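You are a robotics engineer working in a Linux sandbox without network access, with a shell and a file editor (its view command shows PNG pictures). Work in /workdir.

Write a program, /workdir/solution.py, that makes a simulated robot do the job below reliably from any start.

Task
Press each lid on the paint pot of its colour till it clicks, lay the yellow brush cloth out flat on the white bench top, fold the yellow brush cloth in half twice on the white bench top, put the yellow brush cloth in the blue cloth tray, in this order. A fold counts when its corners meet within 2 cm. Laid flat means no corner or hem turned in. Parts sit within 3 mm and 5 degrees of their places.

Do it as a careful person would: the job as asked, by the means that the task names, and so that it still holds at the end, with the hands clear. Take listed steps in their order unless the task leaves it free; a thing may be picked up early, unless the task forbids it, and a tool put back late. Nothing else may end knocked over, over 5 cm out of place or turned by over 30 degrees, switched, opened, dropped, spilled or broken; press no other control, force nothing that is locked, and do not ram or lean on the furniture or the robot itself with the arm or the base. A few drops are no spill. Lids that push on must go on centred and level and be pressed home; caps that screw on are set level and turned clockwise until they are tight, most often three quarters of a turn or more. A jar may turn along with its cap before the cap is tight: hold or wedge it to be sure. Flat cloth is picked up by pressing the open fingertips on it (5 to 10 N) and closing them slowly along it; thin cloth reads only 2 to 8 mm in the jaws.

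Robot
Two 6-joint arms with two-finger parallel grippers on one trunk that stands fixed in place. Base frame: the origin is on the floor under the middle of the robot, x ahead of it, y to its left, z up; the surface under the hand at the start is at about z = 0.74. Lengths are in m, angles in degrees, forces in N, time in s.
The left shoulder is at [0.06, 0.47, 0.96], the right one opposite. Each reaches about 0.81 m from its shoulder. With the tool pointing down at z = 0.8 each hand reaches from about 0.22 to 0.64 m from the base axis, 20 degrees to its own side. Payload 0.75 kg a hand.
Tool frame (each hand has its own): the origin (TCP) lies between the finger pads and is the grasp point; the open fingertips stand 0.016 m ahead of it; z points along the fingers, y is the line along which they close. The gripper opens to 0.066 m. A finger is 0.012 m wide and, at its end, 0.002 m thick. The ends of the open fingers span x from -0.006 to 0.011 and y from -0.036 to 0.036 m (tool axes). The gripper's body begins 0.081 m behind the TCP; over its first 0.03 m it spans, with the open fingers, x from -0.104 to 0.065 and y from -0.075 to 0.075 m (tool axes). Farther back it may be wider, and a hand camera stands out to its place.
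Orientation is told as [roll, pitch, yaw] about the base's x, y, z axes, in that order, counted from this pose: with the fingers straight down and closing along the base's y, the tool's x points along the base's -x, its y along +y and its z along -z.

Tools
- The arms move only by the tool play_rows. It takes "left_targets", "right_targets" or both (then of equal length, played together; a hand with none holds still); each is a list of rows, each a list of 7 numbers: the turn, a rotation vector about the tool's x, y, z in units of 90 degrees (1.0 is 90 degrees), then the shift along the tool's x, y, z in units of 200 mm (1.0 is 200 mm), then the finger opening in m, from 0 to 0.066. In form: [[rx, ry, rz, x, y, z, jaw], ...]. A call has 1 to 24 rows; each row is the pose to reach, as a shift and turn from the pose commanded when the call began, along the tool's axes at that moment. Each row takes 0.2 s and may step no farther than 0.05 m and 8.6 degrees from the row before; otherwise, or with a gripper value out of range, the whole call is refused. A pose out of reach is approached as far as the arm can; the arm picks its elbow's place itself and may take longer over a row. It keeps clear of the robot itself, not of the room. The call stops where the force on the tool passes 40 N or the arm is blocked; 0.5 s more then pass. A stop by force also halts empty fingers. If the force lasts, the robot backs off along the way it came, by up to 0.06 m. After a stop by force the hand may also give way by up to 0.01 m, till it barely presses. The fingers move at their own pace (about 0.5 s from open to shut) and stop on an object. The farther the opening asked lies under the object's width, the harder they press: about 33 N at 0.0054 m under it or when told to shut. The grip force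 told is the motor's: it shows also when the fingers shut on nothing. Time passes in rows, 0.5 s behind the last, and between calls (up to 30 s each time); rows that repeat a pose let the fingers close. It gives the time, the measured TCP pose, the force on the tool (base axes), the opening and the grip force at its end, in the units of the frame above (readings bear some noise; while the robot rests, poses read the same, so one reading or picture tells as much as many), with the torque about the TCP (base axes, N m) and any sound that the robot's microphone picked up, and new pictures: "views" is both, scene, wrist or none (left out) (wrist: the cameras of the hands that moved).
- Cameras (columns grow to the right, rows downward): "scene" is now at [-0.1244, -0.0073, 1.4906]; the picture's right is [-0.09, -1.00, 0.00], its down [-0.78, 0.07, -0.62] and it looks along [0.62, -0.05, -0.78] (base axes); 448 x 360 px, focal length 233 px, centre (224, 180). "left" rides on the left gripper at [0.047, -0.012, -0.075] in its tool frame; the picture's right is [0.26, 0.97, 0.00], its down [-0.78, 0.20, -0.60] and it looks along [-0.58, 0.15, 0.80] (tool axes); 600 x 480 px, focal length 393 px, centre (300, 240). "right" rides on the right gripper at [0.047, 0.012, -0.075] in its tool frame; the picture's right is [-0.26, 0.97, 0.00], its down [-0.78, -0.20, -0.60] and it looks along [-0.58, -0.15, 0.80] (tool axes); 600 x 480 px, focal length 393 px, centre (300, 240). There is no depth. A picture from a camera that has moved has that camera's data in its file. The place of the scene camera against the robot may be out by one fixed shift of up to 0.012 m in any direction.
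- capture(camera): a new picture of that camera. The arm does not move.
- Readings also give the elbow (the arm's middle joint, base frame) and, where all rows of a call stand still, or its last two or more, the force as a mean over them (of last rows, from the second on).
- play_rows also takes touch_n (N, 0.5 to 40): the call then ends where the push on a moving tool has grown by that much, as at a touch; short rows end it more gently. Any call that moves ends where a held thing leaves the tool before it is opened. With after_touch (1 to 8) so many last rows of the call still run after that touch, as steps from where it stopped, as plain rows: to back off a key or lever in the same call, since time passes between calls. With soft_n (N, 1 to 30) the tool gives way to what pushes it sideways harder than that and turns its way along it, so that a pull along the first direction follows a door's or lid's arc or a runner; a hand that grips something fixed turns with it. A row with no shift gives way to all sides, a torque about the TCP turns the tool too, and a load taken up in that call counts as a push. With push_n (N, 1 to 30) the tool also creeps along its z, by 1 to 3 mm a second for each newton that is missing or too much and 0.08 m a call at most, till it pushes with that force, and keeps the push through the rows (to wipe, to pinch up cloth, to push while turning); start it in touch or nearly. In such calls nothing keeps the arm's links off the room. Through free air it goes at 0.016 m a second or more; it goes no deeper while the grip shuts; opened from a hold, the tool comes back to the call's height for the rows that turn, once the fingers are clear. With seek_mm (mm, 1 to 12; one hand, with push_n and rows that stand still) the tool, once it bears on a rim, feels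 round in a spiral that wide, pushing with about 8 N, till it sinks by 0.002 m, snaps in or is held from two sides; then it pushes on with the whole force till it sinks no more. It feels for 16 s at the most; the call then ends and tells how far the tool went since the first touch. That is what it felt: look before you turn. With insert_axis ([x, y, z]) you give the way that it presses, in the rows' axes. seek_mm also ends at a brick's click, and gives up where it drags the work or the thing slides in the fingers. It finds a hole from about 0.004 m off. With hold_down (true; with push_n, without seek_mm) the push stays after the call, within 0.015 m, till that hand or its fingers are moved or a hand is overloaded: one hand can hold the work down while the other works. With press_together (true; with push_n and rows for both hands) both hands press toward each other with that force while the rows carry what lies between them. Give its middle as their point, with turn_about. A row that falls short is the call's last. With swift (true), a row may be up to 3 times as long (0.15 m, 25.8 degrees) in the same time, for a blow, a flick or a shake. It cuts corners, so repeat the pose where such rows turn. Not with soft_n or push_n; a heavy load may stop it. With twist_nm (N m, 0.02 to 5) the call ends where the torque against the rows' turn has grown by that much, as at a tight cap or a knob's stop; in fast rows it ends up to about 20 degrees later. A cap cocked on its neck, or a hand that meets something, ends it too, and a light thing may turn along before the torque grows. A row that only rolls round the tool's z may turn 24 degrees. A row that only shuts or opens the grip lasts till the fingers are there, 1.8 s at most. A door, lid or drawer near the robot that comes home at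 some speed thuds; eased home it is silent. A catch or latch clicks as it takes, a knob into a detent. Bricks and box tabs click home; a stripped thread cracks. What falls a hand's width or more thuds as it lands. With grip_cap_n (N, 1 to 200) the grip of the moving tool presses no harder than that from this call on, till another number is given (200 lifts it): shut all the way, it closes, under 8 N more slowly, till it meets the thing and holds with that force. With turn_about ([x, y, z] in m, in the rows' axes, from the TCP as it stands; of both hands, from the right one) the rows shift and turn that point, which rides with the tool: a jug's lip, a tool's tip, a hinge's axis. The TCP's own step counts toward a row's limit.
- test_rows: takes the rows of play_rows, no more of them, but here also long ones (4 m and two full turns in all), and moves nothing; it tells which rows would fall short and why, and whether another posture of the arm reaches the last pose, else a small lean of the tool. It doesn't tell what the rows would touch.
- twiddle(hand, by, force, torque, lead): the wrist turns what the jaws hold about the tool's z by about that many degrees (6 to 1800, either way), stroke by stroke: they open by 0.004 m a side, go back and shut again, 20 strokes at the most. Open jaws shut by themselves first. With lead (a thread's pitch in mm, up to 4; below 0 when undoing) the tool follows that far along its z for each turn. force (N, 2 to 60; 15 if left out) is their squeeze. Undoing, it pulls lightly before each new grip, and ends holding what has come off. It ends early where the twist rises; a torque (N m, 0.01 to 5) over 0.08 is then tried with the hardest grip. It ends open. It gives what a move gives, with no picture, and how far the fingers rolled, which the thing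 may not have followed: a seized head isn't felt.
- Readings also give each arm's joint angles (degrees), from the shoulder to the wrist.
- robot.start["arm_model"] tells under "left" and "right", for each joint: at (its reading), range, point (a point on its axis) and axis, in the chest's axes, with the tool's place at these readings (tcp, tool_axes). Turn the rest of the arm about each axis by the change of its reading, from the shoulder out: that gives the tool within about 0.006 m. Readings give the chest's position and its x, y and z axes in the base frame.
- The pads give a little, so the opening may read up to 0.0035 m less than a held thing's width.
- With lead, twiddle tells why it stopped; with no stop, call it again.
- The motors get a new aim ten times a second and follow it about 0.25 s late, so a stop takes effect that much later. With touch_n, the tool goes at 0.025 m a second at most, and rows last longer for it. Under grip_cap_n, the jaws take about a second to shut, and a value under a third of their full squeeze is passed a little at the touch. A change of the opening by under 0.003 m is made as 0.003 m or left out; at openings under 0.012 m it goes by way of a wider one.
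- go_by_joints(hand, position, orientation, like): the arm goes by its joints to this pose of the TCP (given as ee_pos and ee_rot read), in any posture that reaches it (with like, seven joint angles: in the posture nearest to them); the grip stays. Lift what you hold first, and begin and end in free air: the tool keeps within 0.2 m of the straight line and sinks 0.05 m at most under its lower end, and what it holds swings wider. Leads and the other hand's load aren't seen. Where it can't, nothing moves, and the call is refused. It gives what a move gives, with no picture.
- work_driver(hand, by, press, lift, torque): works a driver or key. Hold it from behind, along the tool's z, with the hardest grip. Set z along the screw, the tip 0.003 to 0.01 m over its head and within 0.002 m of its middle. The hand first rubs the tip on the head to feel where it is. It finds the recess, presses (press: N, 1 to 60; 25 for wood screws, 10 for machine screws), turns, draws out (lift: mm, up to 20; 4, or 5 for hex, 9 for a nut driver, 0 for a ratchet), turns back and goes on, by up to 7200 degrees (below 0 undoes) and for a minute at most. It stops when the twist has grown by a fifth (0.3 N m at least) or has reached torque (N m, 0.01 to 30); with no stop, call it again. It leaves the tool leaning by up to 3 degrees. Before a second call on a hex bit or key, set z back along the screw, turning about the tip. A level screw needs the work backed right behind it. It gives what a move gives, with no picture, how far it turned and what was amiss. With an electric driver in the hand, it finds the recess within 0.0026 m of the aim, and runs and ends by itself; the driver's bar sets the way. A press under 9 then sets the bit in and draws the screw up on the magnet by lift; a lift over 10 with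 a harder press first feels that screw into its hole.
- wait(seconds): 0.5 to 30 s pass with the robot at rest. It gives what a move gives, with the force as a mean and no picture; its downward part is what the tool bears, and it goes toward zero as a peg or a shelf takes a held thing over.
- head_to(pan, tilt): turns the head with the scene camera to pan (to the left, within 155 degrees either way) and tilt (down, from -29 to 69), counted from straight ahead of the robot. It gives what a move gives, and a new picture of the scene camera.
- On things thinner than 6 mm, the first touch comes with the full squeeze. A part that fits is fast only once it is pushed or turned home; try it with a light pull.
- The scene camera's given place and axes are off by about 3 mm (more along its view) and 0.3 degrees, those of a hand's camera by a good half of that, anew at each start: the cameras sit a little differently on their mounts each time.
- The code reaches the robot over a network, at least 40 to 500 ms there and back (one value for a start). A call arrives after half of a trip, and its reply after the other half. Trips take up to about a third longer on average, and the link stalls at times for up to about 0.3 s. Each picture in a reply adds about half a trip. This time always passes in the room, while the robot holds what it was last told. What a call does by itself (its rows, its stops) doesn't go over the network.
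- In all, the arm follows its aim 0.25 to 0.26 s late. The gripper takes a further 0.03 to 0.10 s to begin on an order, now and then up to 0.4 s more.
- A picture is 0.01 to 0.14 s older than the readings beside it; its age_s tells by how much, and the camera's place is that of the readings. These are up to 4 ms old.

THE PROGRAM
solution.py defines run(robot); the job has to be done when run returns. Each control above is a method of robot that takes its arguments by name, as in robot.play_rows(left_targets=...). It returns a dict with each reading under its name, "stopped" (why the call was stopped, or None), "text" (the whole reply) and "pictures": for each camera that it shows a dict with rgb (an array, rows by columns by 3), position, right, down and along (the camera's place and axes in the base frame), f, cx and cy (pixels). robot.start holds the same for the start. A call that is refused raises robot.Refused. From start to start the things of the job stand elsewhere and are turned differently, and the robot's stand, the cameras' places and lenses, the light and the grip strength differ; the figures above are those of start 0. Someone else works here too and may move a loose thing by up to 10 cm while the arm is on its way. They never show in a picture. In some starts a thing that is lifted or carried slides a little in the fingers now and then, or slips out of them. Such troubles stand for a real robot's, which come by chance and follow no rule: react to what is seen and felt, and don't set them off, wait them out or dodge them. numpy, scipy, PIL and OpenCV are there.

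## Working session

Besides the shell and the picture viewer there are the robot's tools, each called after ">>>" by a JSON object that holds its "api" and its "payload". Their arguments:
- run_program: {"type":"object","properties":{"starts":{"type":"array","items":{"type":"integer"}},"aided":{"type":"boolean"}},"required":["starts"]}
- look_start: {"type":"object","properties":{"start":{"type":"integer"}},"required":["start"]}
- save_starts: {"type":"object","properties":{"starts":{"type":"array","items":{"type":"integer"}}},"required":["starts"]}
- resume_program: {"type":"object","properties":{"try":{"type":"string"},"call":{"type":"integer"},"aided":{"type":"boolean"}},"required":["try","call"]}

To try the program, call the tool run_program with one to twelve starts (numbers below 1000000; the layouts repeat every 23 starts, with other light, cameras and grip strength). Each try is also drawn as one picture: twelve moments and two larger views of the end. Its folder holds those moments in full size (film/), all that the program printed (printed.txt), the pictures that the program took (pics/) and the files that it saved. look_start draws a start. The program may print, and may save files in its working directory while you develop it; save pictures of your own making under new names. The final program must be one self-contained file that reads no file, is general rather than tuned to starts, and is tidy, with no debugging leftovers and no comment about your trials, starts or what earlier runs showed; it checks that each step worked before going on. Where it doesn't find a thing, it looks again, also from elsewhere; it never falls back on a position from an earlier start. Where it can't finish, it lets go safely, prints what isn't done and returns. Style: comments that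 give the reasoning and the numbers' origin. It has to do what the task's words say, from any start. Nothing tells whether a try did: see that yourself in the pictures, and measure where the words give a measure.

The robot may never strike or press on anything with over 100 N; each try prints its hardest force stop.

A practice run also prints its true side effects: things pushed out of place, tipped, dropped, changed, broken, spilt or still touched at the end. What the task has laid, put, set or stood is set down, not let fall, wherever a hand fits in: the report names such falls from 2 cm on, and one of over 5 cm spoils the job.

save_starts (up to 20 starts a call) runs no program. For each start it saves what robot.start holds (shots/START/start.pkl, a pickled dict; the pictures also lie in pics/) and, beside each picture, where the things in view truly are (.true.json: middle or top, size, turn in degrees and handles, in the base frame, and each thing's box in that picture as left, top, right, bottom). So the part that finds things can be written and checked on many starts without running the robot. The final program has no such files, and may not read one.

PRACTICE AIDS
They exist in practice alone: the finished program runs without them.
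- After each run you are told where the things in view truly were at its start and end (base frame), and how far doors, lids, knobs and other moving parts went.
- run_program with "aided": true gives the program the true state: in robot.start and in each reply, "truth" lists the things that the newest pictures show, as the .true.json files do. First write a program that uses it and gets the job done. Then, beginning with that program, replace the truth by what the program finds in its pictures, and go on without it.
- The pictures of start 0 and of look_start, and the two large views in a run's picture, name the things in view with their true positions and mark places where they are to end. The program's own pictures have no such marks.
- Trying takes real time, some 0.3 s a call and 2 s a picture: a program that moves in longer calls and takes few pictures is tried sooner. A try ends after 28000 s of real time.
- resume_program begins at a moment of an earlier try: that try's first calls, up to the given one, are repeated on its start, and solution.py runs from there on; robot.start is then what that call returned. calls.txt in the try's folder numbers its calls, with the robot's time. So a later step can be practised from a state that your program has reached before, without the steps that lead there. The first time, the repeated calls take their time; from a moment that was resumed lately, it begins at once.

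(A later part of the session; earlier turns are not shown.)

```bash
cd /workdir && ls && ls runs | tail -20 && cat dev/x23.py && cat dev/xt.py
```

```text
__pycache__
build.sh
dev
pics
runs
shots
solution.py
src
start0
029_start14
029_start15
029_start16
029_start2
029_start22
029_start5
029_start6
029_start9
030_start0
030_start1
030_start11
030_start12
030_start14
030_start15
030_start16
030_start2
030_start22
030_start5
030_start6
030_start9
trace('')
_pu=pick_up
def pick_up(rig,outline,room,n):
    a=_pu(rig,outline,room,n); say('PICK',n,'share %.2f'%outline.share,'w %.1f'%(a.width*1000)); return a
def passes(*a):
    try: check_fold(*a); say('CHECK ok')
    except Setback: pass
def again(rig):
    room=truth_room(rig); o=look_at_cloth(rig,room.lane-.08); t=PX.truth['cloth tray']
    room.tray=Tray.__new__(Tray); room.tray.middle=np.array(t['top']); room.tray.rightward=heading(wrap(t['yaw']-90,180)-90)
    F.update(I=list(np.argsort(own()[:,2])),stage=2,rot=o.yaw); note('begin',look=False); return room,o
def main(robot):
    global K_INSET
    rig=resumed(robot)
    if rig:
        room,o=again(rig); V['tow']='low'
        try: put_in_tray(rig,o,room)
        finally: note('in tray'); close_up(rig,room)
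        return
    CAP[0]=2600
    rig=Rig(robot); quick_calibrate(rig); room=truth_room(rig); k=[0,1,2,5,6,9,11,12,14,15,16,22].index(layout()); cycle=0; layered=False
    for attempt in range(20):
        n=k+5*cycle
        K_INSET=(.045,.065)[n%2]; V['tow']=('low','high','lower')[n//2%3]
        try:
            was,layered=layered,False
            room.clear(rig); o=spread(rig,room,attempt,was); layered=True
            cycle+=1; say('VARIANT',layout(),'K',K_INSET,V['tow'])
            o=fold_first(rig,o,room.lane); passes(o,(LONG/2-.002,SHORT+.002),80)
            if F['flat']>.03: raise Setback('bad fold 1')
            o=turn_half_fold(rig,o,room)
            o=fold_second(rig,o,room.lane); passes(o,(SHORT/2+.002,LONG/2),400)
            if F['flat']>.05: raise Setback('bad fold 2')
            o=bring_to_tray(rig,o,room)
            try: put_in_tray(rig,o,room)
            finally: note('in tray'); close_up(rig,room)
        except Setback: pass
        except robot.Refused as e: say('REFUSED',e)
        put_down(rig,room.lane)
V={'tow':'low'}
def tow(rig,end,way):
    arm,axes=rig.right,tool_axes(bearing(way)+90); s=arm.aimed[0]; v=V['tow']; D=(end-s)@way
    def at(d,h,tilt=0): return Way(at_height(end-d*way,BENCH_Z+h),turn(np.radians(tilt)*np.cross(way,UP))@axes)
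    if v=='low': W=[at(D-.02,.049),at(D-.07,.049),at(D-.12,.049),at(D-.16,.049),at(.03,.049),at(0,.014)]
    if v=='lower': W=[at(D-.025,.035),at(D-.07,.035),at(D-.1,.02),at(D-.16,.014),at(.03,.014),at(0,.014)]
    if v=='high': W=[at(D,.08),at(D-.01,.175),at(.135,.175),at(.11,.125),at(.05,.085),at(0,.014)]
    if v=='mid': W=[at(D-.02,.06),at(D-.06,.1),at(D-.12,.1),at(.06,.1),at(.03,.06),at(0,.014)]
    note('pinched',look=True)
    for k,w in enumerate(W):
        rig.move({arm:[w]},speed=.06); note('tow%d'%k,[arm] if k==5 else [])
_lg=let_go_in_tray
def let_go_in_tray(rig,way): _lg(rig,way); note('opened',[rig.right])
def close_up(rig,room):
    """the corner where the four meet, from the open side and from above"""
    arm=rig.right; k=own().mean(0); yaw=bearing(room.tray.rightward); PX.tag='close'
    look_from(rig,arm,[(k-.13*heading(yaw)+.1*UP-.03*heading(yaw+90),tool_axes(yaw)),(k+.12*UP+.03*heading(yaw)-.04*heading(yaw+90),tool_axes(yaw+90,-25,yaw+90))]); PX.tag=''
```

```bash
cd /workdir && cat src/80_fold.py
```

```text
# ---------------------------------------------------------------- folding, and into the tray

FOLD_EDGE = 0.28   # x of the first fold
PIN = 0.042        # this much cloth doubles up cleanly between the jaws
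EDGE_FORCE = 12.0
INSET = 0.02       # from a corner to the fingers; a longer end flops over
SWEEP_JAW = 0.036
K_INSET = 0.055


def take_edge(rig, edges, layers, lean=0, pins=(PIN, PIN - 0.005, PIN + 0.005)):
    """At each of {arm: (point of an edge, way into the cloth)} one fingertip pins the cloth, and the other
    comes down outside it and shoves the edge up against the first. That takes all layers, and a known length."""
    thickness = LAYER * (layers - 1)   # the wrist gives by one layer's
    for pin in pins:
        pin, holds = pin + thickness, {}
        opening = pin + 0.012
        for arm, (point, inward) in edges.items():
            position, axes = grip_along(arm, point + (pin - opening / 2) * inward, inward, leans=range(lean, 45, 5))
            holds[arm] = position + thickness / 2 * UP, turn(thickness / opening * np.cross(inward, UP)) @ axes
        pinch(rig, holds, EDGE_FORCE, opening, {arm: inward for arm, (_, inward) in edges.items()})
        # Jaws that stay wide have jammed on cloth that lies across them, and would lose it.
        if all(holding(arm, 0.001) and arm.width < 0.005 + LAYER * layers for arm in edges):
            return pin
        rig.move({arm: [Way(*holds[arm], opening)] for arm in edges}, speed=0.06)
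    raise Setback("an edge escapes the fingers")


def between(arm, first, second, share):
    """The axes this share of the way from those of one pose to those of another."""
    numbers = (1 - share) * arm.as_numbers(*first, 0, 0) + share * arm.as_numbers(*second, 0, 0)
    return turn(numbers[3:6]) @ turn(numbers[6] * UP) @ FINGERS_DOWN


def lay_edge(rig, places, path):
    """Carry the held edge to {arm: (point, axes)}, by a path of (share of the way, height)."""
    ways = {}
    for arm, (point, axes) in places.items():
        start, end = arm.aimed, (on_bench(point, axes), axes)
        ways[arm] = [Way(at_height(start[0] + share * (end[0] - start[0]), end[0][2] + height),
                         between(arm, start, end, share)) for share, height in path]
    rig.move(ways, speed=0.08)
    rig.settle(*places, within=0.002)
    still_held(*places)


def rear_finger(arm, point, axes, way, height):
    """The waypoint that has the rear one of the opened fingertips `height` over `point`, slanted like a chisel."""
    axes = arm.leaned_to_reach(point + (SWEEP_JAW / 2 + 0.01) * way, turn(np.radians(12) * np.cross(way, UP)) @ axes)
    if axes is None:
        raise Setback("the cloth is out of reach")
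    forward = axes[:, 1] * np.sign(axes[:, 1] @ way)
    return Way(on_bench(point, axes) + SWEEP_JAW / 2 * forward + (height - 0.001) * UP, axes, SWEEP_JAW)


def roll_out(rig, places, way, layers):
    """Let go of a carried edge. It is curled back on itself, so the finger behind it stays low and rolls it out."""
    height = layers * LAYER + 0.003

    def sweep(*distances, **options):
        rig.move({arm: [rear_finger(arm, point + distance * way, axes, way, height) for distance in distances]
                  for arm, (point, axes) in places.items()}, speed=0.04, **options)
    sweep(0.0)
    rig.settle(*places)
    sweep(0.03, 0.05)
    rig.move({arm: [Way(arm.aimed[0] + 0.07 * UP)] for arm in places}, speed=0.08)


def far_corners(rig, lane):
    """With the near hem lifted, each hand sees the far corner of the other side past its shut fingers."""
    rig.wait()
    corners = {}
    for arm in rig.arms:
        guess = np.array([FOLD_EDGE + LONG / 2, lane + arm.sign * SHORT / 2, BENCH_Z])
        window = (abs(PLAN.everywhere() - guess) < 0.075).all(-1)
        points = spots(largest(cloth_plan([rig.look(rig.other(arm))], lead=0.2)[0] & window))
        if len(points) < 100:
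            raise Setback("a corner isn't where it was")
        corners[arm] = tip_of(points, unit(AHEAD + arm.sign * LEFT))[0] + 0.003 * (AHEAD + arm.sign * LEFT)
    return corners


def take_hem(rig, outline, layers, insets):
    """Take the near edge by both ends. Returns the length that is doubled up, and the hands' stance."""
    along = unit(outline.corner(-1, 1) - outline.corner(-1, -1))
    points = {arm: outline.corner(-1, arm.sign) - arm.sign * inset * along for arm, inset in zip(rig.arms, insets)}
    apart = norm(points[rig.left] - points[rig.right])
    lean = int(np.interp(apart, [0.12, 0.17, 0.2], [30, 20, 15]))   # keeps the hands' bodies 1 cm apart
    pin = take_edge(rig, {arm: (point, np.cross(along, UP)) for arm, point in points.items()}, layers, lean)
    return pin, apart, lean


def facing_along(stance, way):
    return turned(stance, turn(np.radians(bearing(way)) * UP))


def lay_hem(rig, middle, way, stance, path, layers):
    """Carry the held edge over, so that the fingers are on either side of `middle`, and let go of it."""
    places = {arm: (middle + offset, axes) for arm, (offset, axes) in facing_along(stance, way).items()}
    lay_edge(rig, places, path)
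    roll_out(rig, places, way, layers)


def fold_first(rig, outline, lane):
    """Fold the near end onto the far one. Returns the new outline."""
    pin, apart, lean = take_hem(rig, outline, 1, (INSET, INSET))
    # Lifting the hem this high draws the far one in to where the packet is to end.
    lead(rig, *(([FOLD_EDGE + ahead, lane, BENCH_Z + height], abreast(rig, apart, inward))
                for ahead, height, inward in ((0.005, 0.07, 15), (-0.005, 0.145, 20), (-0.007, 0.24, 28))), speed=0.08)
    corners = far_corners(rig, lane)
    far, way = (corners[rig.left] + corners[rig.right]) / 2, np.cross(unit(corners[rig.left] - corners[rig.right]), UP)
    # The hem goes over low, so that the fold forms behind its place and is rolled forward. One that
    # forms ahead of it stays there and leaves the top too long.
    lead(rig, (far - (LONG / 2 + 0.01) * way + 0.15 * UP, facing_along(abreast(rig, apart, 20), way)), speed=0.08)
    lay_hem(rig, far - (pin - 0.005) * way, way, abreast(rig, apart, lean),
            [(0.17, 0.12), (0.47, 0.098), (0.75, 0.058), (0.91, 0.025), (1, 0.007)], 2)
    return look_at_cloth(rig, lane)


def check_fold(outline, size, seams):
    """A top layer that is 2 cm too long or too short makes the packet 1 cm longer, and one that is turned back shows."""
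    excess = outline.size - size
    if excess.max() > 0.0065 or excess.min() < -0.01 or outline.seams() > seams:
        raise Setback("the corners of a fold don't meet")


def twirl(rig, stations):
    """Slide and turn the packet under the open fingertips of the right hand, through stations of (middle, angle)."""
    arm = rig.right
    park(rig, rig.left)
    for yaw in (0, 90, -90):
        path = [next(grips(arm, middle, [yaw + angle]), None) for middle, angle in stations]
        if all(path):
            return drag(rig, {arm: path}, 6.0, OPEN)
    raise Setback("the cloth is out of reach")


def turn_half_fold(rig, outline, room):
    """Turn the packet to the right, which brings a short edge to the hands. It ends as far left as there is
    room and 3 degrees short of a quarter turn, for the left hand's reach. Returns the new outline."""
    stations = []
    for share, angle in zip(np.linspace(0, 1, 7), np.linspace(outline.yaw, -87, 7)):
        reach = abs(np.array([heading(angle), heading(angle + 90)]).T) @ outline.size / 2
        goal = np.array([NEAR_EDGE - 0.005 + reach[0], min(room.left - 0.012 + 0.008 * share, 0.095) - reach[1], BENCH_Z])
        stations.append((outline.middle + min(3 * share, 1) * (goal - outline.middle), angle))
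    twirl(rig, stations)
    return look_at_cloth(rig, room.lane)


def fold_second(rig, outline, lane):
    """Fold the near edge onto the far one once more, minding the right end, where the four corners meet."""
    pin, apart, lean = take_hem(rig, outline, 2, (0.016, K_INSET))
    along = unit(outline.corner(1, 1) - outline.corner(1, -1))
    way = np.cross(along, UP)
    middle = outline.corner(1, -1) + (K_INSET + apart / 2) * along - pin * way
    lay_hem(rig, middle, way, abreast(rig, apart, lean),
            [(0.1, 0.045), (0.3, 0.085), (0.52, 0.1), (0.75, 0.08), (0.93, 0.045), (1, 0.012)], 4)
    return look_at_cloth(rig, lane)


def bring_to_tray(rig, outline, room):
    """Turn the packet back and slide it up to the tray, with the second fold facing it."""
    tray = room.tray
    goal = at_height(tray.middle - (TRAY_SIZE[0] / 2 + 0.045 + SHORT / 4) * tray.rightward, BENCH_Z)
    twirl(rig, [(outline.middle + share * (goal - outline.middle), angle) for share, angle in
                zip(np.linspace(0, 1, 7), np.linspace(outline.yaw, bearing(-tray.rightward), 7))])
    return look_at_cloth(rig, room.lane - 0.08)


def tow(rig, end, way):
    arm, axes = rig.right, tool_axes(bearing(way) + 90)
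    rig.move({arm: [Way(at_height(arm.aimed[0] + 0.02 * way, TRAY_RIM + 0.025)), Way(at_height(end - 0.03 * way, TRAY_RIM + 0.025), axes),
                    Way(at_height(end, TRAY_FLOOR + 5 * LAYER))]}, speed=0.06)


def let_go_in_tray(rig, way):
    """Open toward the fold."""
    arm = rig.right
    rig.go(arm, arm.aimed[0] + 0.025 * way, jaw=0.05, speed=0.04)
    rig.rise(arm, OVER_ALL)


def put_in_tray(rig, outline, room):
    """Tow the packet over the rim by its second fold, which holds all four layers together."""
    arm, tray = rig.right, room.tray
    park(rig, rig.left)
    take_edge(rig, {arm: ((outline.corner(1, -1) + outline.corner(-1, -1)) / 2, outline.across)}, 4, pins=(0.03, 0.036, 0.042))
    # The fold stands up between the jaws, which takes 2 cm off the packet's width.
    tow(rig, tray.middle + (SHORT / 4 - 0.025) * tray.rightward, tray.rightward)
    still_held(arm)
    let_go_in_tray(rig, tray.rightward)
    room.tray = Tray(rig)
    packet = Outline(cloth_plan(room.tray.pictures, TRAY_FLOOR + 0.006)[0], room.tray.pictures)
    if room.tray.inside(packet.points).min() < 0 or abs(packet.share / outline.share - 1) > 0.2:
        raise Setback("the cloth doesn't lie folded in the tray")
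```

>>> {"api": "run_program", "payload": {"starts": [0,1,2,5,6,9,11,12,14,15,16,22], "aided": true}}

```text
start 0: the program ran to its end; ended at 1321 s after 677 calls; force stops 0; side effects: cloth tray was pushed out of place; brush cloth is still touched; picture: runs/031_start0/film.png
truly, at the start (base frame, m): paint pot strip middle [0.441, 0.382, 0.765], turned -73.0 degrees; blue pot lid middle [0.354, 0.2, 0.754], turned 95.0 degrees; green pot lid middle [0.365, 0.109, 0.754], turned -119.0 degrees; red pot lid middle [0.316, 0.373, 0.751], turned 53.0 degrees; black pot lid middle [0.347, 0.267, 0.754], turned 95.0 degrees; yellow brush cloth middle [0.495, -0.048, 0.763], its own corners [[0.417, -0.129, 0.741], [0.49, -0.067, 0.741], [0.587, 0.026, 0.747], [0.415, -0.086, 0.757]], 22% lying open; white bench top top [0.6, -0.23, 0.74], turned -90.0 degrees; cloth tray top [0.457, -0.447, 0.744], turned -116.0 degrees; paint pot board middle [0.395, 0.238, 0.744], turned -85.0 degrees
truly, at the end (base frame, m): paint pot strip middle [0.441, 0.382, 0.765], turned -73.0 degrees; blue pot lid middle [0.354, 0.2, 0.754], turned 95.0 degrees; green pot lid middle [0.37, 0.114, 0.754], turned -109.0 degrees; red pot lid middle [0.316, 0.373, 0.751], turned 53.0 degrees; black pot lid middle [0.347, 0.267, 0.754], turned 95.0 degrees; yellow brush cloth middle [0.436, -0.047, 1.171], its own corners [[0.464, -0.031, 1.043], [0.434, -0.021, 1.338], [0.449, -0.036, 1.13], [0.426, -0.103, 0.938]], 15% lying open; white bench top top [0.6, -0.23, 0.74], turned -90.0 degrees; cloth tray top [0.434, -0.496, 0.744], turned -116.0 degrees; blue cloth tray middle [0.434, -0.496, 0.752], turned -116.0 degrees
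dev time cap

start 1: the program ran to its end; ended at 1361 s after 629 calls; force stops 0; side effects: cloth tray was pushed out of place; brush cloth is still touched; picture: runs/031_start1/film.png
truly, at the start (base frame, m): paint pot strip middle [0.415, 0.245, 0.766], turned -88.0 degrees; blue pot lid middle [0.326, 0.188, 0.754], turned 130.0 degrees; green pot lid middle [0.283, 0.111, 0.751], turned -8.0 degrees; red pot lid middle [0.313, 0.384, 0.751], turned 33.0 degrees; black pot lid middle [0.302, 0.278, 0.754], turned 169.0 degrees; yellow brush cloth middle [0.441, -0.131, 0.762], its own corners [[0.371, -0.217, 0.745], [0.437, -0.145, 0.741], [0.508, -0.043, 0.741], [0.352, -0.172, 0.753]], 21% lying open; white bench top top [0.6, -0.23, 0.74], turned -90.0 degrees; cloth tray top [0.461, -0.383, 0.744], turned -103.0 degrees; paint pot board middle [0.37, 0.243, 0.744], turned -88.0 degrees; blue cloth tray middle [0.461, -0.383, 0.752], turned -103.0 degrees
truly, at the end (base frame, m): paint pot strip middle [0.415, 0.245, 0.766], turned -88.0 degrees; blue pot lid middle [0.326, 0.188, 0.754], turned 130.0 degrees; green pot lid middle [0.283, 0.111, 0.751], turned -8.0 degrees; red pot lid middle [0.313, 0.384, 0.751], turned 33.0 degrees; black pot lid middle [0.302, 0.278, 0.754], turned 169.0 degrees; yellow brush cloth middle [0.411, -0.096, 1.029], its own corners [[0.395, -0.188, 1.163], [0.427, -0.222, 0.821], [0.426, 0.063, 0.846], [0.402, 0.035, 1.233]], 10% lying open; cloth tray top [0.443, -0.458, 0.744], turned -103.0 degrees
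dev time cap

start 2: the program ran to its end; ended at 1355 s after 675 calls; force stops 0; side effects: brush cloth is still touched; picture: runs/031_start2/film.png
truly, at the start (base frame, m): paint pot strip middle [0.428, 0.344, 0.766], turned -94.0 degrees; blue pot lid middle [0.278, 0.209, 0.754], turned 9.0 degrees; green pot lid middle [0.33, 0.284, 0.754], turned 89.0 degrees; red pot lid middle [0.317, 0.375, 0.753], turned -51.0 degrees; black pot lid middle [0.385, 0.122, 0.754], turned 164.0 degrees; yellow brush cloth middle [0.47, -0.113, 0.763], its own corners [[0.386, -0.194, 0.742], [0.472, -0.141, 0.741], [0.557, -0.053, 0.741], [0.376, -0.109, 0.75]], 23% lying open; white bench top top [0.6, -0.23, 0.74], turned -90.0 degrees; cloth tray top [0.418, -0.507, 0.744], turned -78.0 degrees; paint pot board middle [0.361, 0.234, 0.744], turned -96.0 degrees
truly, at the end (base frame, m): paint pot strip middle [0.428, 0.344, 0.766], turned -94.0 degrees; blue pot lid middle [0.278, 0.209, 0.754], turned 9.0 degrees; green pot lid middle [0.33, 0.284, 0.754], turned 89.0 degrees; red pot lid middle [0.317, 0.375, 0.753], turned -51.0 degrees; black pot lid middle [0.385, 0.122, 0.754], turned 164.0 degrees; yellow brush cloth middle [0.29, -0.166, 0.748], its own corners [[0.281, -0.204, 0.741], [0.22, 0.047, 0.744], [0.178, -0.234, 0.697], [0.472, -0.275, 0.741]], 42% lying open; white bench top top [0.6, -0.23, 0.74], turned -90.0 degrees; cloth tray top [0.418, -0.507, 0.744], turned -78.0 degrees; blue cloth tray middle [0.418, -0.507, 0.752], turned -78.0 degrees; paint pot board middle [0.361, 0.234, 0.744], turned -96.0 degrees
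dev time cap

start 5: the program ran to its end; ended at 1293 s after 596 calls; force stops 0; side effects: brush cloth is still touched; picture: runs/031_start5/film.png
truly, at the start (base frame, m): paint pot strip middle [0.426, 0.234, 0.766], turned -88.0 degrees; blue pot lid middle [0.309, 0.18, 0.754], turned 90.0 degrees; green pot lid middle [0.31, 0.107, 0.752], turned 35.0 degrees; red pot lid middle [0.35, 0.344, 0.754], turned 146.0 degrees; black pot lid middle [0.335, 0.264, 0.754], turned 92.0 degrees; yellow brush cloth middle [0.437, -0.137, 0.761], its own corners [[0.36, -0.217, 0.749], [0.459, -0.159, 0.741], [0.505, -0.061, 0.741], [0.34, -0.154, 0.746]], 23% lying open; white bench top top [0.6, -0.23, 0.74], turned -90.0 degrees; cloth tray top [0.449, -0.436, 0.744], turned -90.0 degrees; paint pot board middle [0.381, 0.232, 0.744], turned -88.0 degrees
truly, at the end (base frame, m): paint pot strip middle [0.426, 0.234, 0.766], turned -88.0 degrees; blue pot lid middle [0.309, 0.18, 0.754], turned 90.0 degrees; green pot lid middle [0.302, 0.108, 0.752], turned 40.0 degrees; red pot lid middle [0.35, 0.344, 0.754], turned 146.0 degrees; black pot lid middle [0.335, 0.264, 0.754], turned 92.0 degrees; yellow brush cloth middle [0.522, -0.056, 0.758], its own corners [[0.361, -0.025, 0.742], [0.615, -0.276, 0.746], [0.393, -0.14, 0.743], [0.505, 0.166, 0.822]], 51% lying open; white bench top top [0.6, -0.23, 0.74], turned -90.0 degrees; paint pot board middle [0.381, 0.232, 0.744], turned -88.0 degrees; small green canvas middle [0.891, 0.27, 0.748], turned -176.0 degrees; blue cloth tray middle [0.449, -0.436, 0.752], turned -90.0 degrees
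dev time cap

start 6: the program ran to its end; ended at 1364 s after 710 calls; force stops 0; side effects: brush cloth is still touched; picture: runs/031_start6/film.png
truly, at the start (base frame, m): paint pot strip middle [0.396, 0.242, 0.766], turned -87.0 degrees; blue pot lid middle [0.308, 0.204, 0.754], turned 93.0 degrees; green pot lid middle [0.315, 0.095, 0.751], turned -37.0 degrees; red pot lid middle [0.278, 0.362, 0.754], turned 68.0 degrees; black pot lid middle [0.304, 0.272, 0.754], turned 93.0 degrees; yellow brush cloth middle [0.481, -0.093, 0.763], its own corners [[0.381, -0.157, 0.75], [0.492, -0.104, 0.741], [0.528, -0.017, 0.741], [0.378, -0.1, 0.741]], 22% lying open; white bench top top [0.6, -0.23, 0.74], turned -90.0 degrees; cloth tray top [0.447, -0.472, 0.744], turned -66.0 degrees; paint pot board middle [0.351, 0.24, 0.744], turned -87.0 degrees
truly, at the end (base frame, m): paint pot strip middle [0.396, 0.242, 0.766], turned -87.0 degrees; blue pot lid middle [0.308, 0.204, 0.754], turned 93.0 degrees; green pot lid middle [0.315, 0.095, 0.751], turned -37.0 degrees; red pot lid middle [0.278, 0.362, 0.754], turned 68.0 degrees; black pot lid middle [0.304, 0.272, 0.754], turned 93.0 degrees; yellow brush cloth middle [0.445, -0.097, 1.057], its own corners [[0.428, -0.033, 1.014], [0.426, -0.032, 1.049], [0.408, -0.059, 0.989], [0.383, -0.07, 1.003]], 12% lying open; white bench top top [0.6, -0.23, 0.74], turned -90.0 degrees; cloth tray top [0.45, -0.476, 0.744], turned -66.0 degrees; paint pot board middle [0.351, 0.24, 0.744], turned -87.0 degrees
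dev time cap

start 9: the program ran to its end; ended at 1221 s after 631 calls; force stops 0; side effects: brush cloth is still touched; picture: runs/031_start9/film.png
truly, at the start (base frame, m): paint pot strip middle [0.409, 0.333, 0.766], turned -92.0 degrees; blue pot lid middle [0.3, 0.222, 0.754], turned -128.0 degrees; green pot lid middle [0.293, 0.149, 0.752], turned -167.0 degrees; red pot lid middle [0.287, 0.357, 0.751], turned 94.0 degrees; black pot lid middle [0.34, 0.295, 0.754], turned 90.0 degrees; yellow brush cloth middle [0.452, -0.032, 0.764], its own corners [[0.368, -0.106, 0.741], [0.451, -0.045, 0.741], [0.52, 0.058, 0.741], [0.35, -0.055, 0.741]], 20% lying open; white bench top top [0.6, -0.23, 0.74], turned -90.0 degrees; cloth tray top [0.421, -0.414, 0.744], turned -85.0 degrees; paint pot board middle [0.385, 0.26, 0.744], turned -90.0 degrees
truly, at the end (base frame, m): paint pot strip middle [0.406, 0.333, 0.766], turned -92.0 degrees; blue pot lid middle [0.298, 0.221, 0.754], turned -128.0 degrees; green pot lid middle [0.292, 0.147, 0.752], turned -167.0 degrees; red pot lid middle [0.285, 0.356, 0.751], turned 93.0 degrees; black pot lid middle [0.338, 0.294, 0.754], turned 90.0 degrees; yellow brush cloth middle [0.495, -0.017, 0.747], its own corners [[0.498, -0.108, 0.753], [0.532, -0.088, 0.789], [0.572, -0.105, 0.754], [0.577, -0.105, 0.746]], 26% lying open; white bench top top [0.6, -0.23, 0.74], turned -90.0 degrees; cloth tray top [0.423, -0.435, 0.744], turned -85.0 degrees; paint pot board middle [0.381, 0.26, 0.744], turned -90.0 degrees; blue cloth tray middle [0.423, -0.435, 0.752], turned -85.0 degrees; small green canvas middle [0.891, 0.27, 0.748], turned -176.0 degrees
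dev time cap

start 11: the program ran to its end; ended at 1371 s after 700 calls; force stops 0; side effects: brush cloth is still touched; picture: runs/031_start11/film.png
truly, at the start (base frame, m): paint pot strip middle [0.423, 0.255, 0.766], turned 89.0 degrees; blue pot lid middle [0.281, 0.1, 0.751], turned -78.0 degrees; green pot lid middle [0.353, 0.101, 0.754], turned -89.0 degrees; red pot lid middle [0.31, 0.375, 0.751], turned 111.0 degrees; black pot lid middle [0.284, 0.267, 0.754], turned -50.0 degrees; yellow brush cloth middle [0.457, -0.088, 0.762], its own corners [[0.377, -0.17, 0.745], [0.474, -0.104, 0.741], [0.532, -0.009, 0.741], [0.395, -0.103, 0.761]], 24% lying open; white bench top top [0.6, -0.23, 0.74], turned -90.0 degrees; cloth tray top [0.461, -0.425, 0.744], turned -93.0 degrees; paint pot board middle [0.358, 0.237, 0.744], turned -82.0 degrees
truly, at the end (base frame, m): paint pot strip middle [0.423, 0.255, 0.766], turned 89.0 degrees; blue pot lid middle [0.281, 0.1, 0.751], turned -78.0 degrees; green pot lid middle [0.353, 0.101, 0.754], turned -89.0 degrees; red pot lid middle [0.31, 0.375, 0.751], turned 111.0 degrees; black pot lid middle [0.284, 0.267, 0.754], turned -50.0 degrees; yellow brush cloth middle [0.437, -0.029, 1.258], its own corners [[0.482, -0.007, 1.245], [0.476, -0.042, 1.248], [0.451, -0.044, 1.088], [0.363, -0.042, 1.1]], 14% lying open; white bench top top [0.6, -0.23, 0.74], turned -90.0 degrees; cloth tray top [0.461, -0.425, 0.744], turned -93.0 degrees
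dev time cap

start 12: the program ran to its end; ended at 1410 s after 672 calls; force stops 0; side effects: brush cloth is still touched; picture: runs/031_start12/film.png
truly, at the start (base frame, m): paint pot strip middle [0.413, 0.337, 0.766], turned 93.0 degrees; blue pot lid middle [0.344, 0.267, 0.754], turned 39.0 degrees; green pot lid middle [0.356, 0.13, 0.754], turned -127.0 degrees; red pot lid middle [0.277, 0.351, 0.754], turned 132.0 degrees; black pot lid middle [0.45, 0.157, 0.754], turned -163.0 degrees; yellow brush cloth middle [0.444, -0.067, 0.758], its own corners [[0.359, -0.143, 0.741], [0.433, -0.085, 0.741], [0.505, 0.021, 0.741], [0.309, -0.038, 0.741]], 27% lying open; white bench top top [0.6, -0.23, 0.74], turned -90.0 degrees; cloth tray top [0.441, -0.393, 0.744], turned -83.0 degrees; paint pot board middle [0.362, 0.25, 0.744], turned -86.0 degrees; blue cloth tray middle [0.441, -0.393, 0.752], turned -83.0 degrees
truly, at the end (base frame, m): paint pot strip middle [0.413, 0.337, 0.766], turned 93.0 degrees; blue pot lid middle [0.344, 0.267, 0.754], turned 39.0 degrees; green pot lid middle [0.356, 0.13, 0.754], turned -127.0 degrees; red pot lid middle [0.277, 0.351, 0.754], turned 132.0 degrees; yellow brush cloth middle [0.477, -0.082, 0.744], its own corners [[0.304, 0.051, 0.767], [0.656, 0.056, 0.741], [0.686, -0.224, 0.741], [0.314, -0.22, 0.77]], 93% lying open; white bench top top [0.6, -0.23, 0.74], turned -90.0 degrees; cloth tray top [0.448, -0.436, 0.744], turned -82.0 degrees; paint pot board middle [0.362, 0.25, 0.744], turned -86.0 degrees; blue cloth tray middle [0.448, -0.436, 0.752], turned -82.0 degrees
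dev time cap

start 14: the program ran to its end; ended at 1534 s after 738 calls; force stops 0; side effects: brush cloth is still touched; picture: runs/031_start14/film.png
truly, at the start (base frame, m): paint pot strip middle [0.447, 0.351, 0.766], turned 83.0 degrees; blue pot lid middle [0.34, 0.212, 0.754], turned 90.0 degrees; green pot lid middle [0.341, 0.144, 0.754], turned 90.0 degrees; red pot lid middle [0.447, 0.161, 0.754], turned 44.0 degrees; black pot lid middle [0.34, 0.28, 0.754], turned 90.0 degrees; yellow brush cloth middle [0.505, -0.092, 0.765], its own corners [[0.442, -0.18, 0.744], [0.517, -0.102, 0.741], [0.56, -0.021, 0.741], [0.42, -0.057, 0.741]], 20% lying open; white bench top top [0.6, -0.23, 0.74], turned -90.0 degrees; cloth tray top [0.419, -0.444, 0.744], turned -104.0 degrees; paint pot board middle [0.385, 0.246, 0.744], turned -90.0 degrees
truly, at the end (base frame, m): paint pot strip middle [0.447, 0.351, 0.766], turned 83.0 degrees; blue pot lid middle [0.34, 0.212, 0.754], turned 90.0 degrees; green pot lid middle [0.341, 0.144, 0.754], turned 90.0 degrees; black pot lid middle [0.34, 0.28, 0.754], turned 90.0 degrees; yellow brush cloth middle [0.436, -0.043, 1.0], its own corners [[0.468, -0.061, 0.888], [0.447, -0.067, 0.886], [0.482, -0.043, 1.031], [0.478, -0.032, 1.04]], 13% lying open; white bench top top [0.6, -0.23, 0.74], turned -90.0 degrees; cloth tray top [0.416, -0.455, 0.744], turned -103.0 degrees; paint pot board middle [0.385, 0.246, 0.744], turned -90.0 degrees; blue cloth tray middle [0.416, -0.455, 0.752], turned -103.0 degrees
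dev time cap

start 15: the program ran to its end; ended at 1236 s after 653 calls; force stops 0; side effects: brush cloth is still touched; picture: runs/031_start15/film.png
truly, at the start (base frame, m): paint pot strip middle [0.457, 0.332, 0.764], turned 96.0 degrees; blue pot lid middle [0.271, 0.199, 0.753], turned -78.0 degrees; green pot lid middle [0.344, 0.152, 0.754], turned 94.0 degrees; red pot lid middle [0.329, 0.351, 0.754], turned 130.0 degrees; black pot lid middle [0.316, 0.268, 0.754], turned 91.0 degrees; yellow brush cloth middle [0.457, -0.088, 0.762], its own corners [[0.377, -0.17, 0.745], [0.474, -0.104, 0.741], [0.532, -0.009, 0.741], [0.395, -0.103, 0.761]], 24% lying open; white bench top top [0.6, -0.23, 0.74], turned -90.0 degrees; cloth tray top [0.428, -0.404, 0.744], turned -100.0 degrees; paint pot board middle [0.362, 0.235, 0.744], turned -89.0 degrees
truly, at the end (base frame, m): paint pot strip middle [0.457, 0.332, 0.764], turned 96.0 degrees; blue pot lid middle [0.271, 0.199, 0.753], turned -78.0 degrees; green pot lid middle [0.344, 0.152, 0.754], turned 94.0 degrees; red pot lid middle [0.329, 0.351, 0.754], turned 130.0 degrees; black pot lid middle [0.316, 0.268, 0.754], turned 91.0 degrees; yellow brush cloth middle [0.431, -0.024, 1.123], its own corners [[0.419, -0.003, 1.245], [0.425, -0.009, 0.961], [0.479, -0.037, 0.894], [0.418, 0.071, 1.158]], 11% lying open; white bench top top [0.6, -0.23, 0.74], turned -90.0 degrees; blue cloth tray middle [0.42, -0.444, 0.752], turned -100.0 degrees
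dev time cap

start 16: the program ran to its end; ended at 1415 s after 692 calls; force stops 0; side effects: brush cloth is still touched; picture: runs/031_start16/film.png
truly, at the start (base frame, m): paint pot strip middle [0.462, 0.214, 0.764], turned -90.0 degrees; blue pot lid middle [0.333, 0.217, 0.754], turned 61.0 degrees; green pot lid middle [0.388, 0.369, 0.754], turned -153.0 degrees; red pot lid middle [0.294, 0.376, 0.752], turned 138.0 degrees; black pot lid middle [0.325, 0.297, 0.754], turned 12.0 degrees; yellow brush cloth middle [0.457, -0.088, 0.762], its own corners [[0.377, -0.17, 0.745], [0.474, -0.104, 0.741], [0.532, -0.009, 0.741], [0.395, -0.103, 0.761]], 24% lying open; white bench top top [0.6, -0.23, 0.74], turned -90.0 degrees; cloth tray top [0.439, -0.505, 0.744], turned -104.0 degrees; paint pot board middle [0.364, 0.241, 0.744], turned -86.0 degrees
truly, at the end (base frame, m): paint pot strip middle [0.462, 0.214, 0.764], turned -90.0 degrees; blue pot lid middle [0.333, 0.217, 0.754], turned 61.0 degrees; green pot lid middle [0.388, 0.369, 0.754], turned -153.0 degrees; red pot lid middle [0.294, 0.376, 0.752], turned 138.0 degrees; black pot lid middle [0.325, 0.297, 0.754], turned 12.0 degrees; yellow brush cloth middle [0.54, -0.1, 0.754], its own corners [[0.557, -0.078, 0.745], [0.516, -0.131, 0.744], [0.599, -0.066, 0.753], [0.583, -0.082, 0.749]], 11% lying open; white bench top top [0.6, -0.23, 0.74], turned -90.0 degrees; cloth tray top [0.439, -0.505, 0.744], turned -104.0 degrees; paint pot board middle [0.364, 0.241, 0.744], turned -86.0 degrees; blue cloth tray middle [0.439, -0.505, 0.752], turned -104.0 degrees
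dev time cap

start 22: the program ran to its end; ended at 1412 s after 730 calls; force stops 0; side effects: cloth tray was pushed out of place; brush cloth is still touched; picture: runs/031_start22/film.png
truly, at the start (base frame, m): paint pot strip middle [0.456, 0.234, 0.764], turned -81.0 degrees; blue pot lid middle [0.317, 0.209, 0.754], turned 94.0 degrees; green pot lid middle [0.361, 0.108, 0.752], turned -127.0 degrees; red pot lid middle [0.307, 0.344, 0.754], turned 94.0 degrees; black pot lid middle [0.278, 0.14, 0.753], turned -110.0 degrees; yellow brush cloth middle [0.457, -0.088, 0.762], its own corners [[0.377, -0.17, 0.745], [0.474, -0.104, 0.741], [0.532, -0.009, 0.741], [0.395, -0.103, 0.761]], 24% lying open; white bench top top [0.6, -0.23, 0.74], turned -90.0 degrees; cloth tray top [0.421, -0.439, 0.744], turned -93.0 degrees; paint pot board middle [0.359, 0.246, 0.744], turned -86.0 degrees
truly, at the end (base frame, m): paint pot strip middle [0.456, 0.234, 0.764], turned -81.0 degrees; blue pot lid middle [0.317, 0.209, 0.754], turned 94.0 degrees; green pot lid middle [0.362, 0.108, 0.752], turned -125.0 degrees; red pot lid middle [0.307, 0.344, 0.754], turned 94.0 degrees; black pot lid middle [0.278, 0.14, 0.753], turned -110.0 degrees; yellow brush cloth middle [0.433, -0.024, 0.743], its own corners [[0.302, -0.141, 0.741], [0.306, -0.128, 0.762], [0.587, -0.107, 0.75], [0.588, -0.108, 0.745]], 51% lying open; white bench top top [0.6, -0.23, 0.74], turned -90.0 degrees; cloth tray top [0.417, -0.644, 0.744], turned -93.0 degrees; paint pot board middle [0.359, 0.246, 0.744], turned -86.0 degrees
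dev time cap
```

>>> {"api": "resume_program", "payload": {"try": "030_start0", "call": 209, "aided": true}}

```text
start 0: the program ran to its end; ended at 480 s after 54 calls; force stops 0; side effects: none; picture: runs/032_start0/film.png
truly, at the start (base frame, m): paint pot strip middle [0.441, 0.382, 0.765], turned -73.0 degrees; blue pot lid middle [0.354, 0.2, 0.754], turned 95.0 degrees; green pot lid middle [0.365, 0.109, 0.754], turned -119.0 degrees; red pot lid middle [0.316, 0.373, 0.751], turned 53.0 degrees; black pot lid middle [0.347, 0.267, 0.754], turned 95.0 degrees; yellow brush cloth middle [0.495, -0.048, 0.763], its own corners [[0.417, -0.129, 0.741], [0.49, -0.067, 0.741], [0.587, 0.026, 0.747], [0.415, -0.086, 0.757]], 22% lying open; white bench top top [0.6, -0.23, 0.74], turned -90.0 degrees; cloth tray top [0.457, -0.447, 0.744], turned -116.0 degrees; paint pot board middle [0.395, 0.238, 0.744], turned -85.0 degrees
truly, at the end (base frame, m): paint pot strip middle [0.441, 0.382, 0.765], turned -73.0 degrees; blue pot lid middle [0.354, 0.2, 0.754], turned 95.0 degrees; green pot lid middle [0.365, 0.109, 0.754], turned -119.0 degrees; red pot lid middle [0.316, 0.373, 0.751], turned 53.0 degrees; black pot lid middle [0.347, 0.267, 0.754], turned 95.0 degrees; yellow brush cloth middle [0.427, -0.464, 0.748], its own corners [[0.542, -0.446, 0.757], [0.546, -0.426, 0.745], [0.54, -0.424, 0.747], [0.533, -0.424, 0.745]], 27% lying open; white bench top top [0.6, -0.23, 0.74], turned -90.0 degrees; cloth tray top [0.443, -0.474, 0.744], turned -115.0 degrees; blue cloth tray middle [0.443, -0.474, 0.752], turned -115.0 degrees; paint pot board middle [0.395, 0.238, 0.744], turned -85.0 degrees
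```

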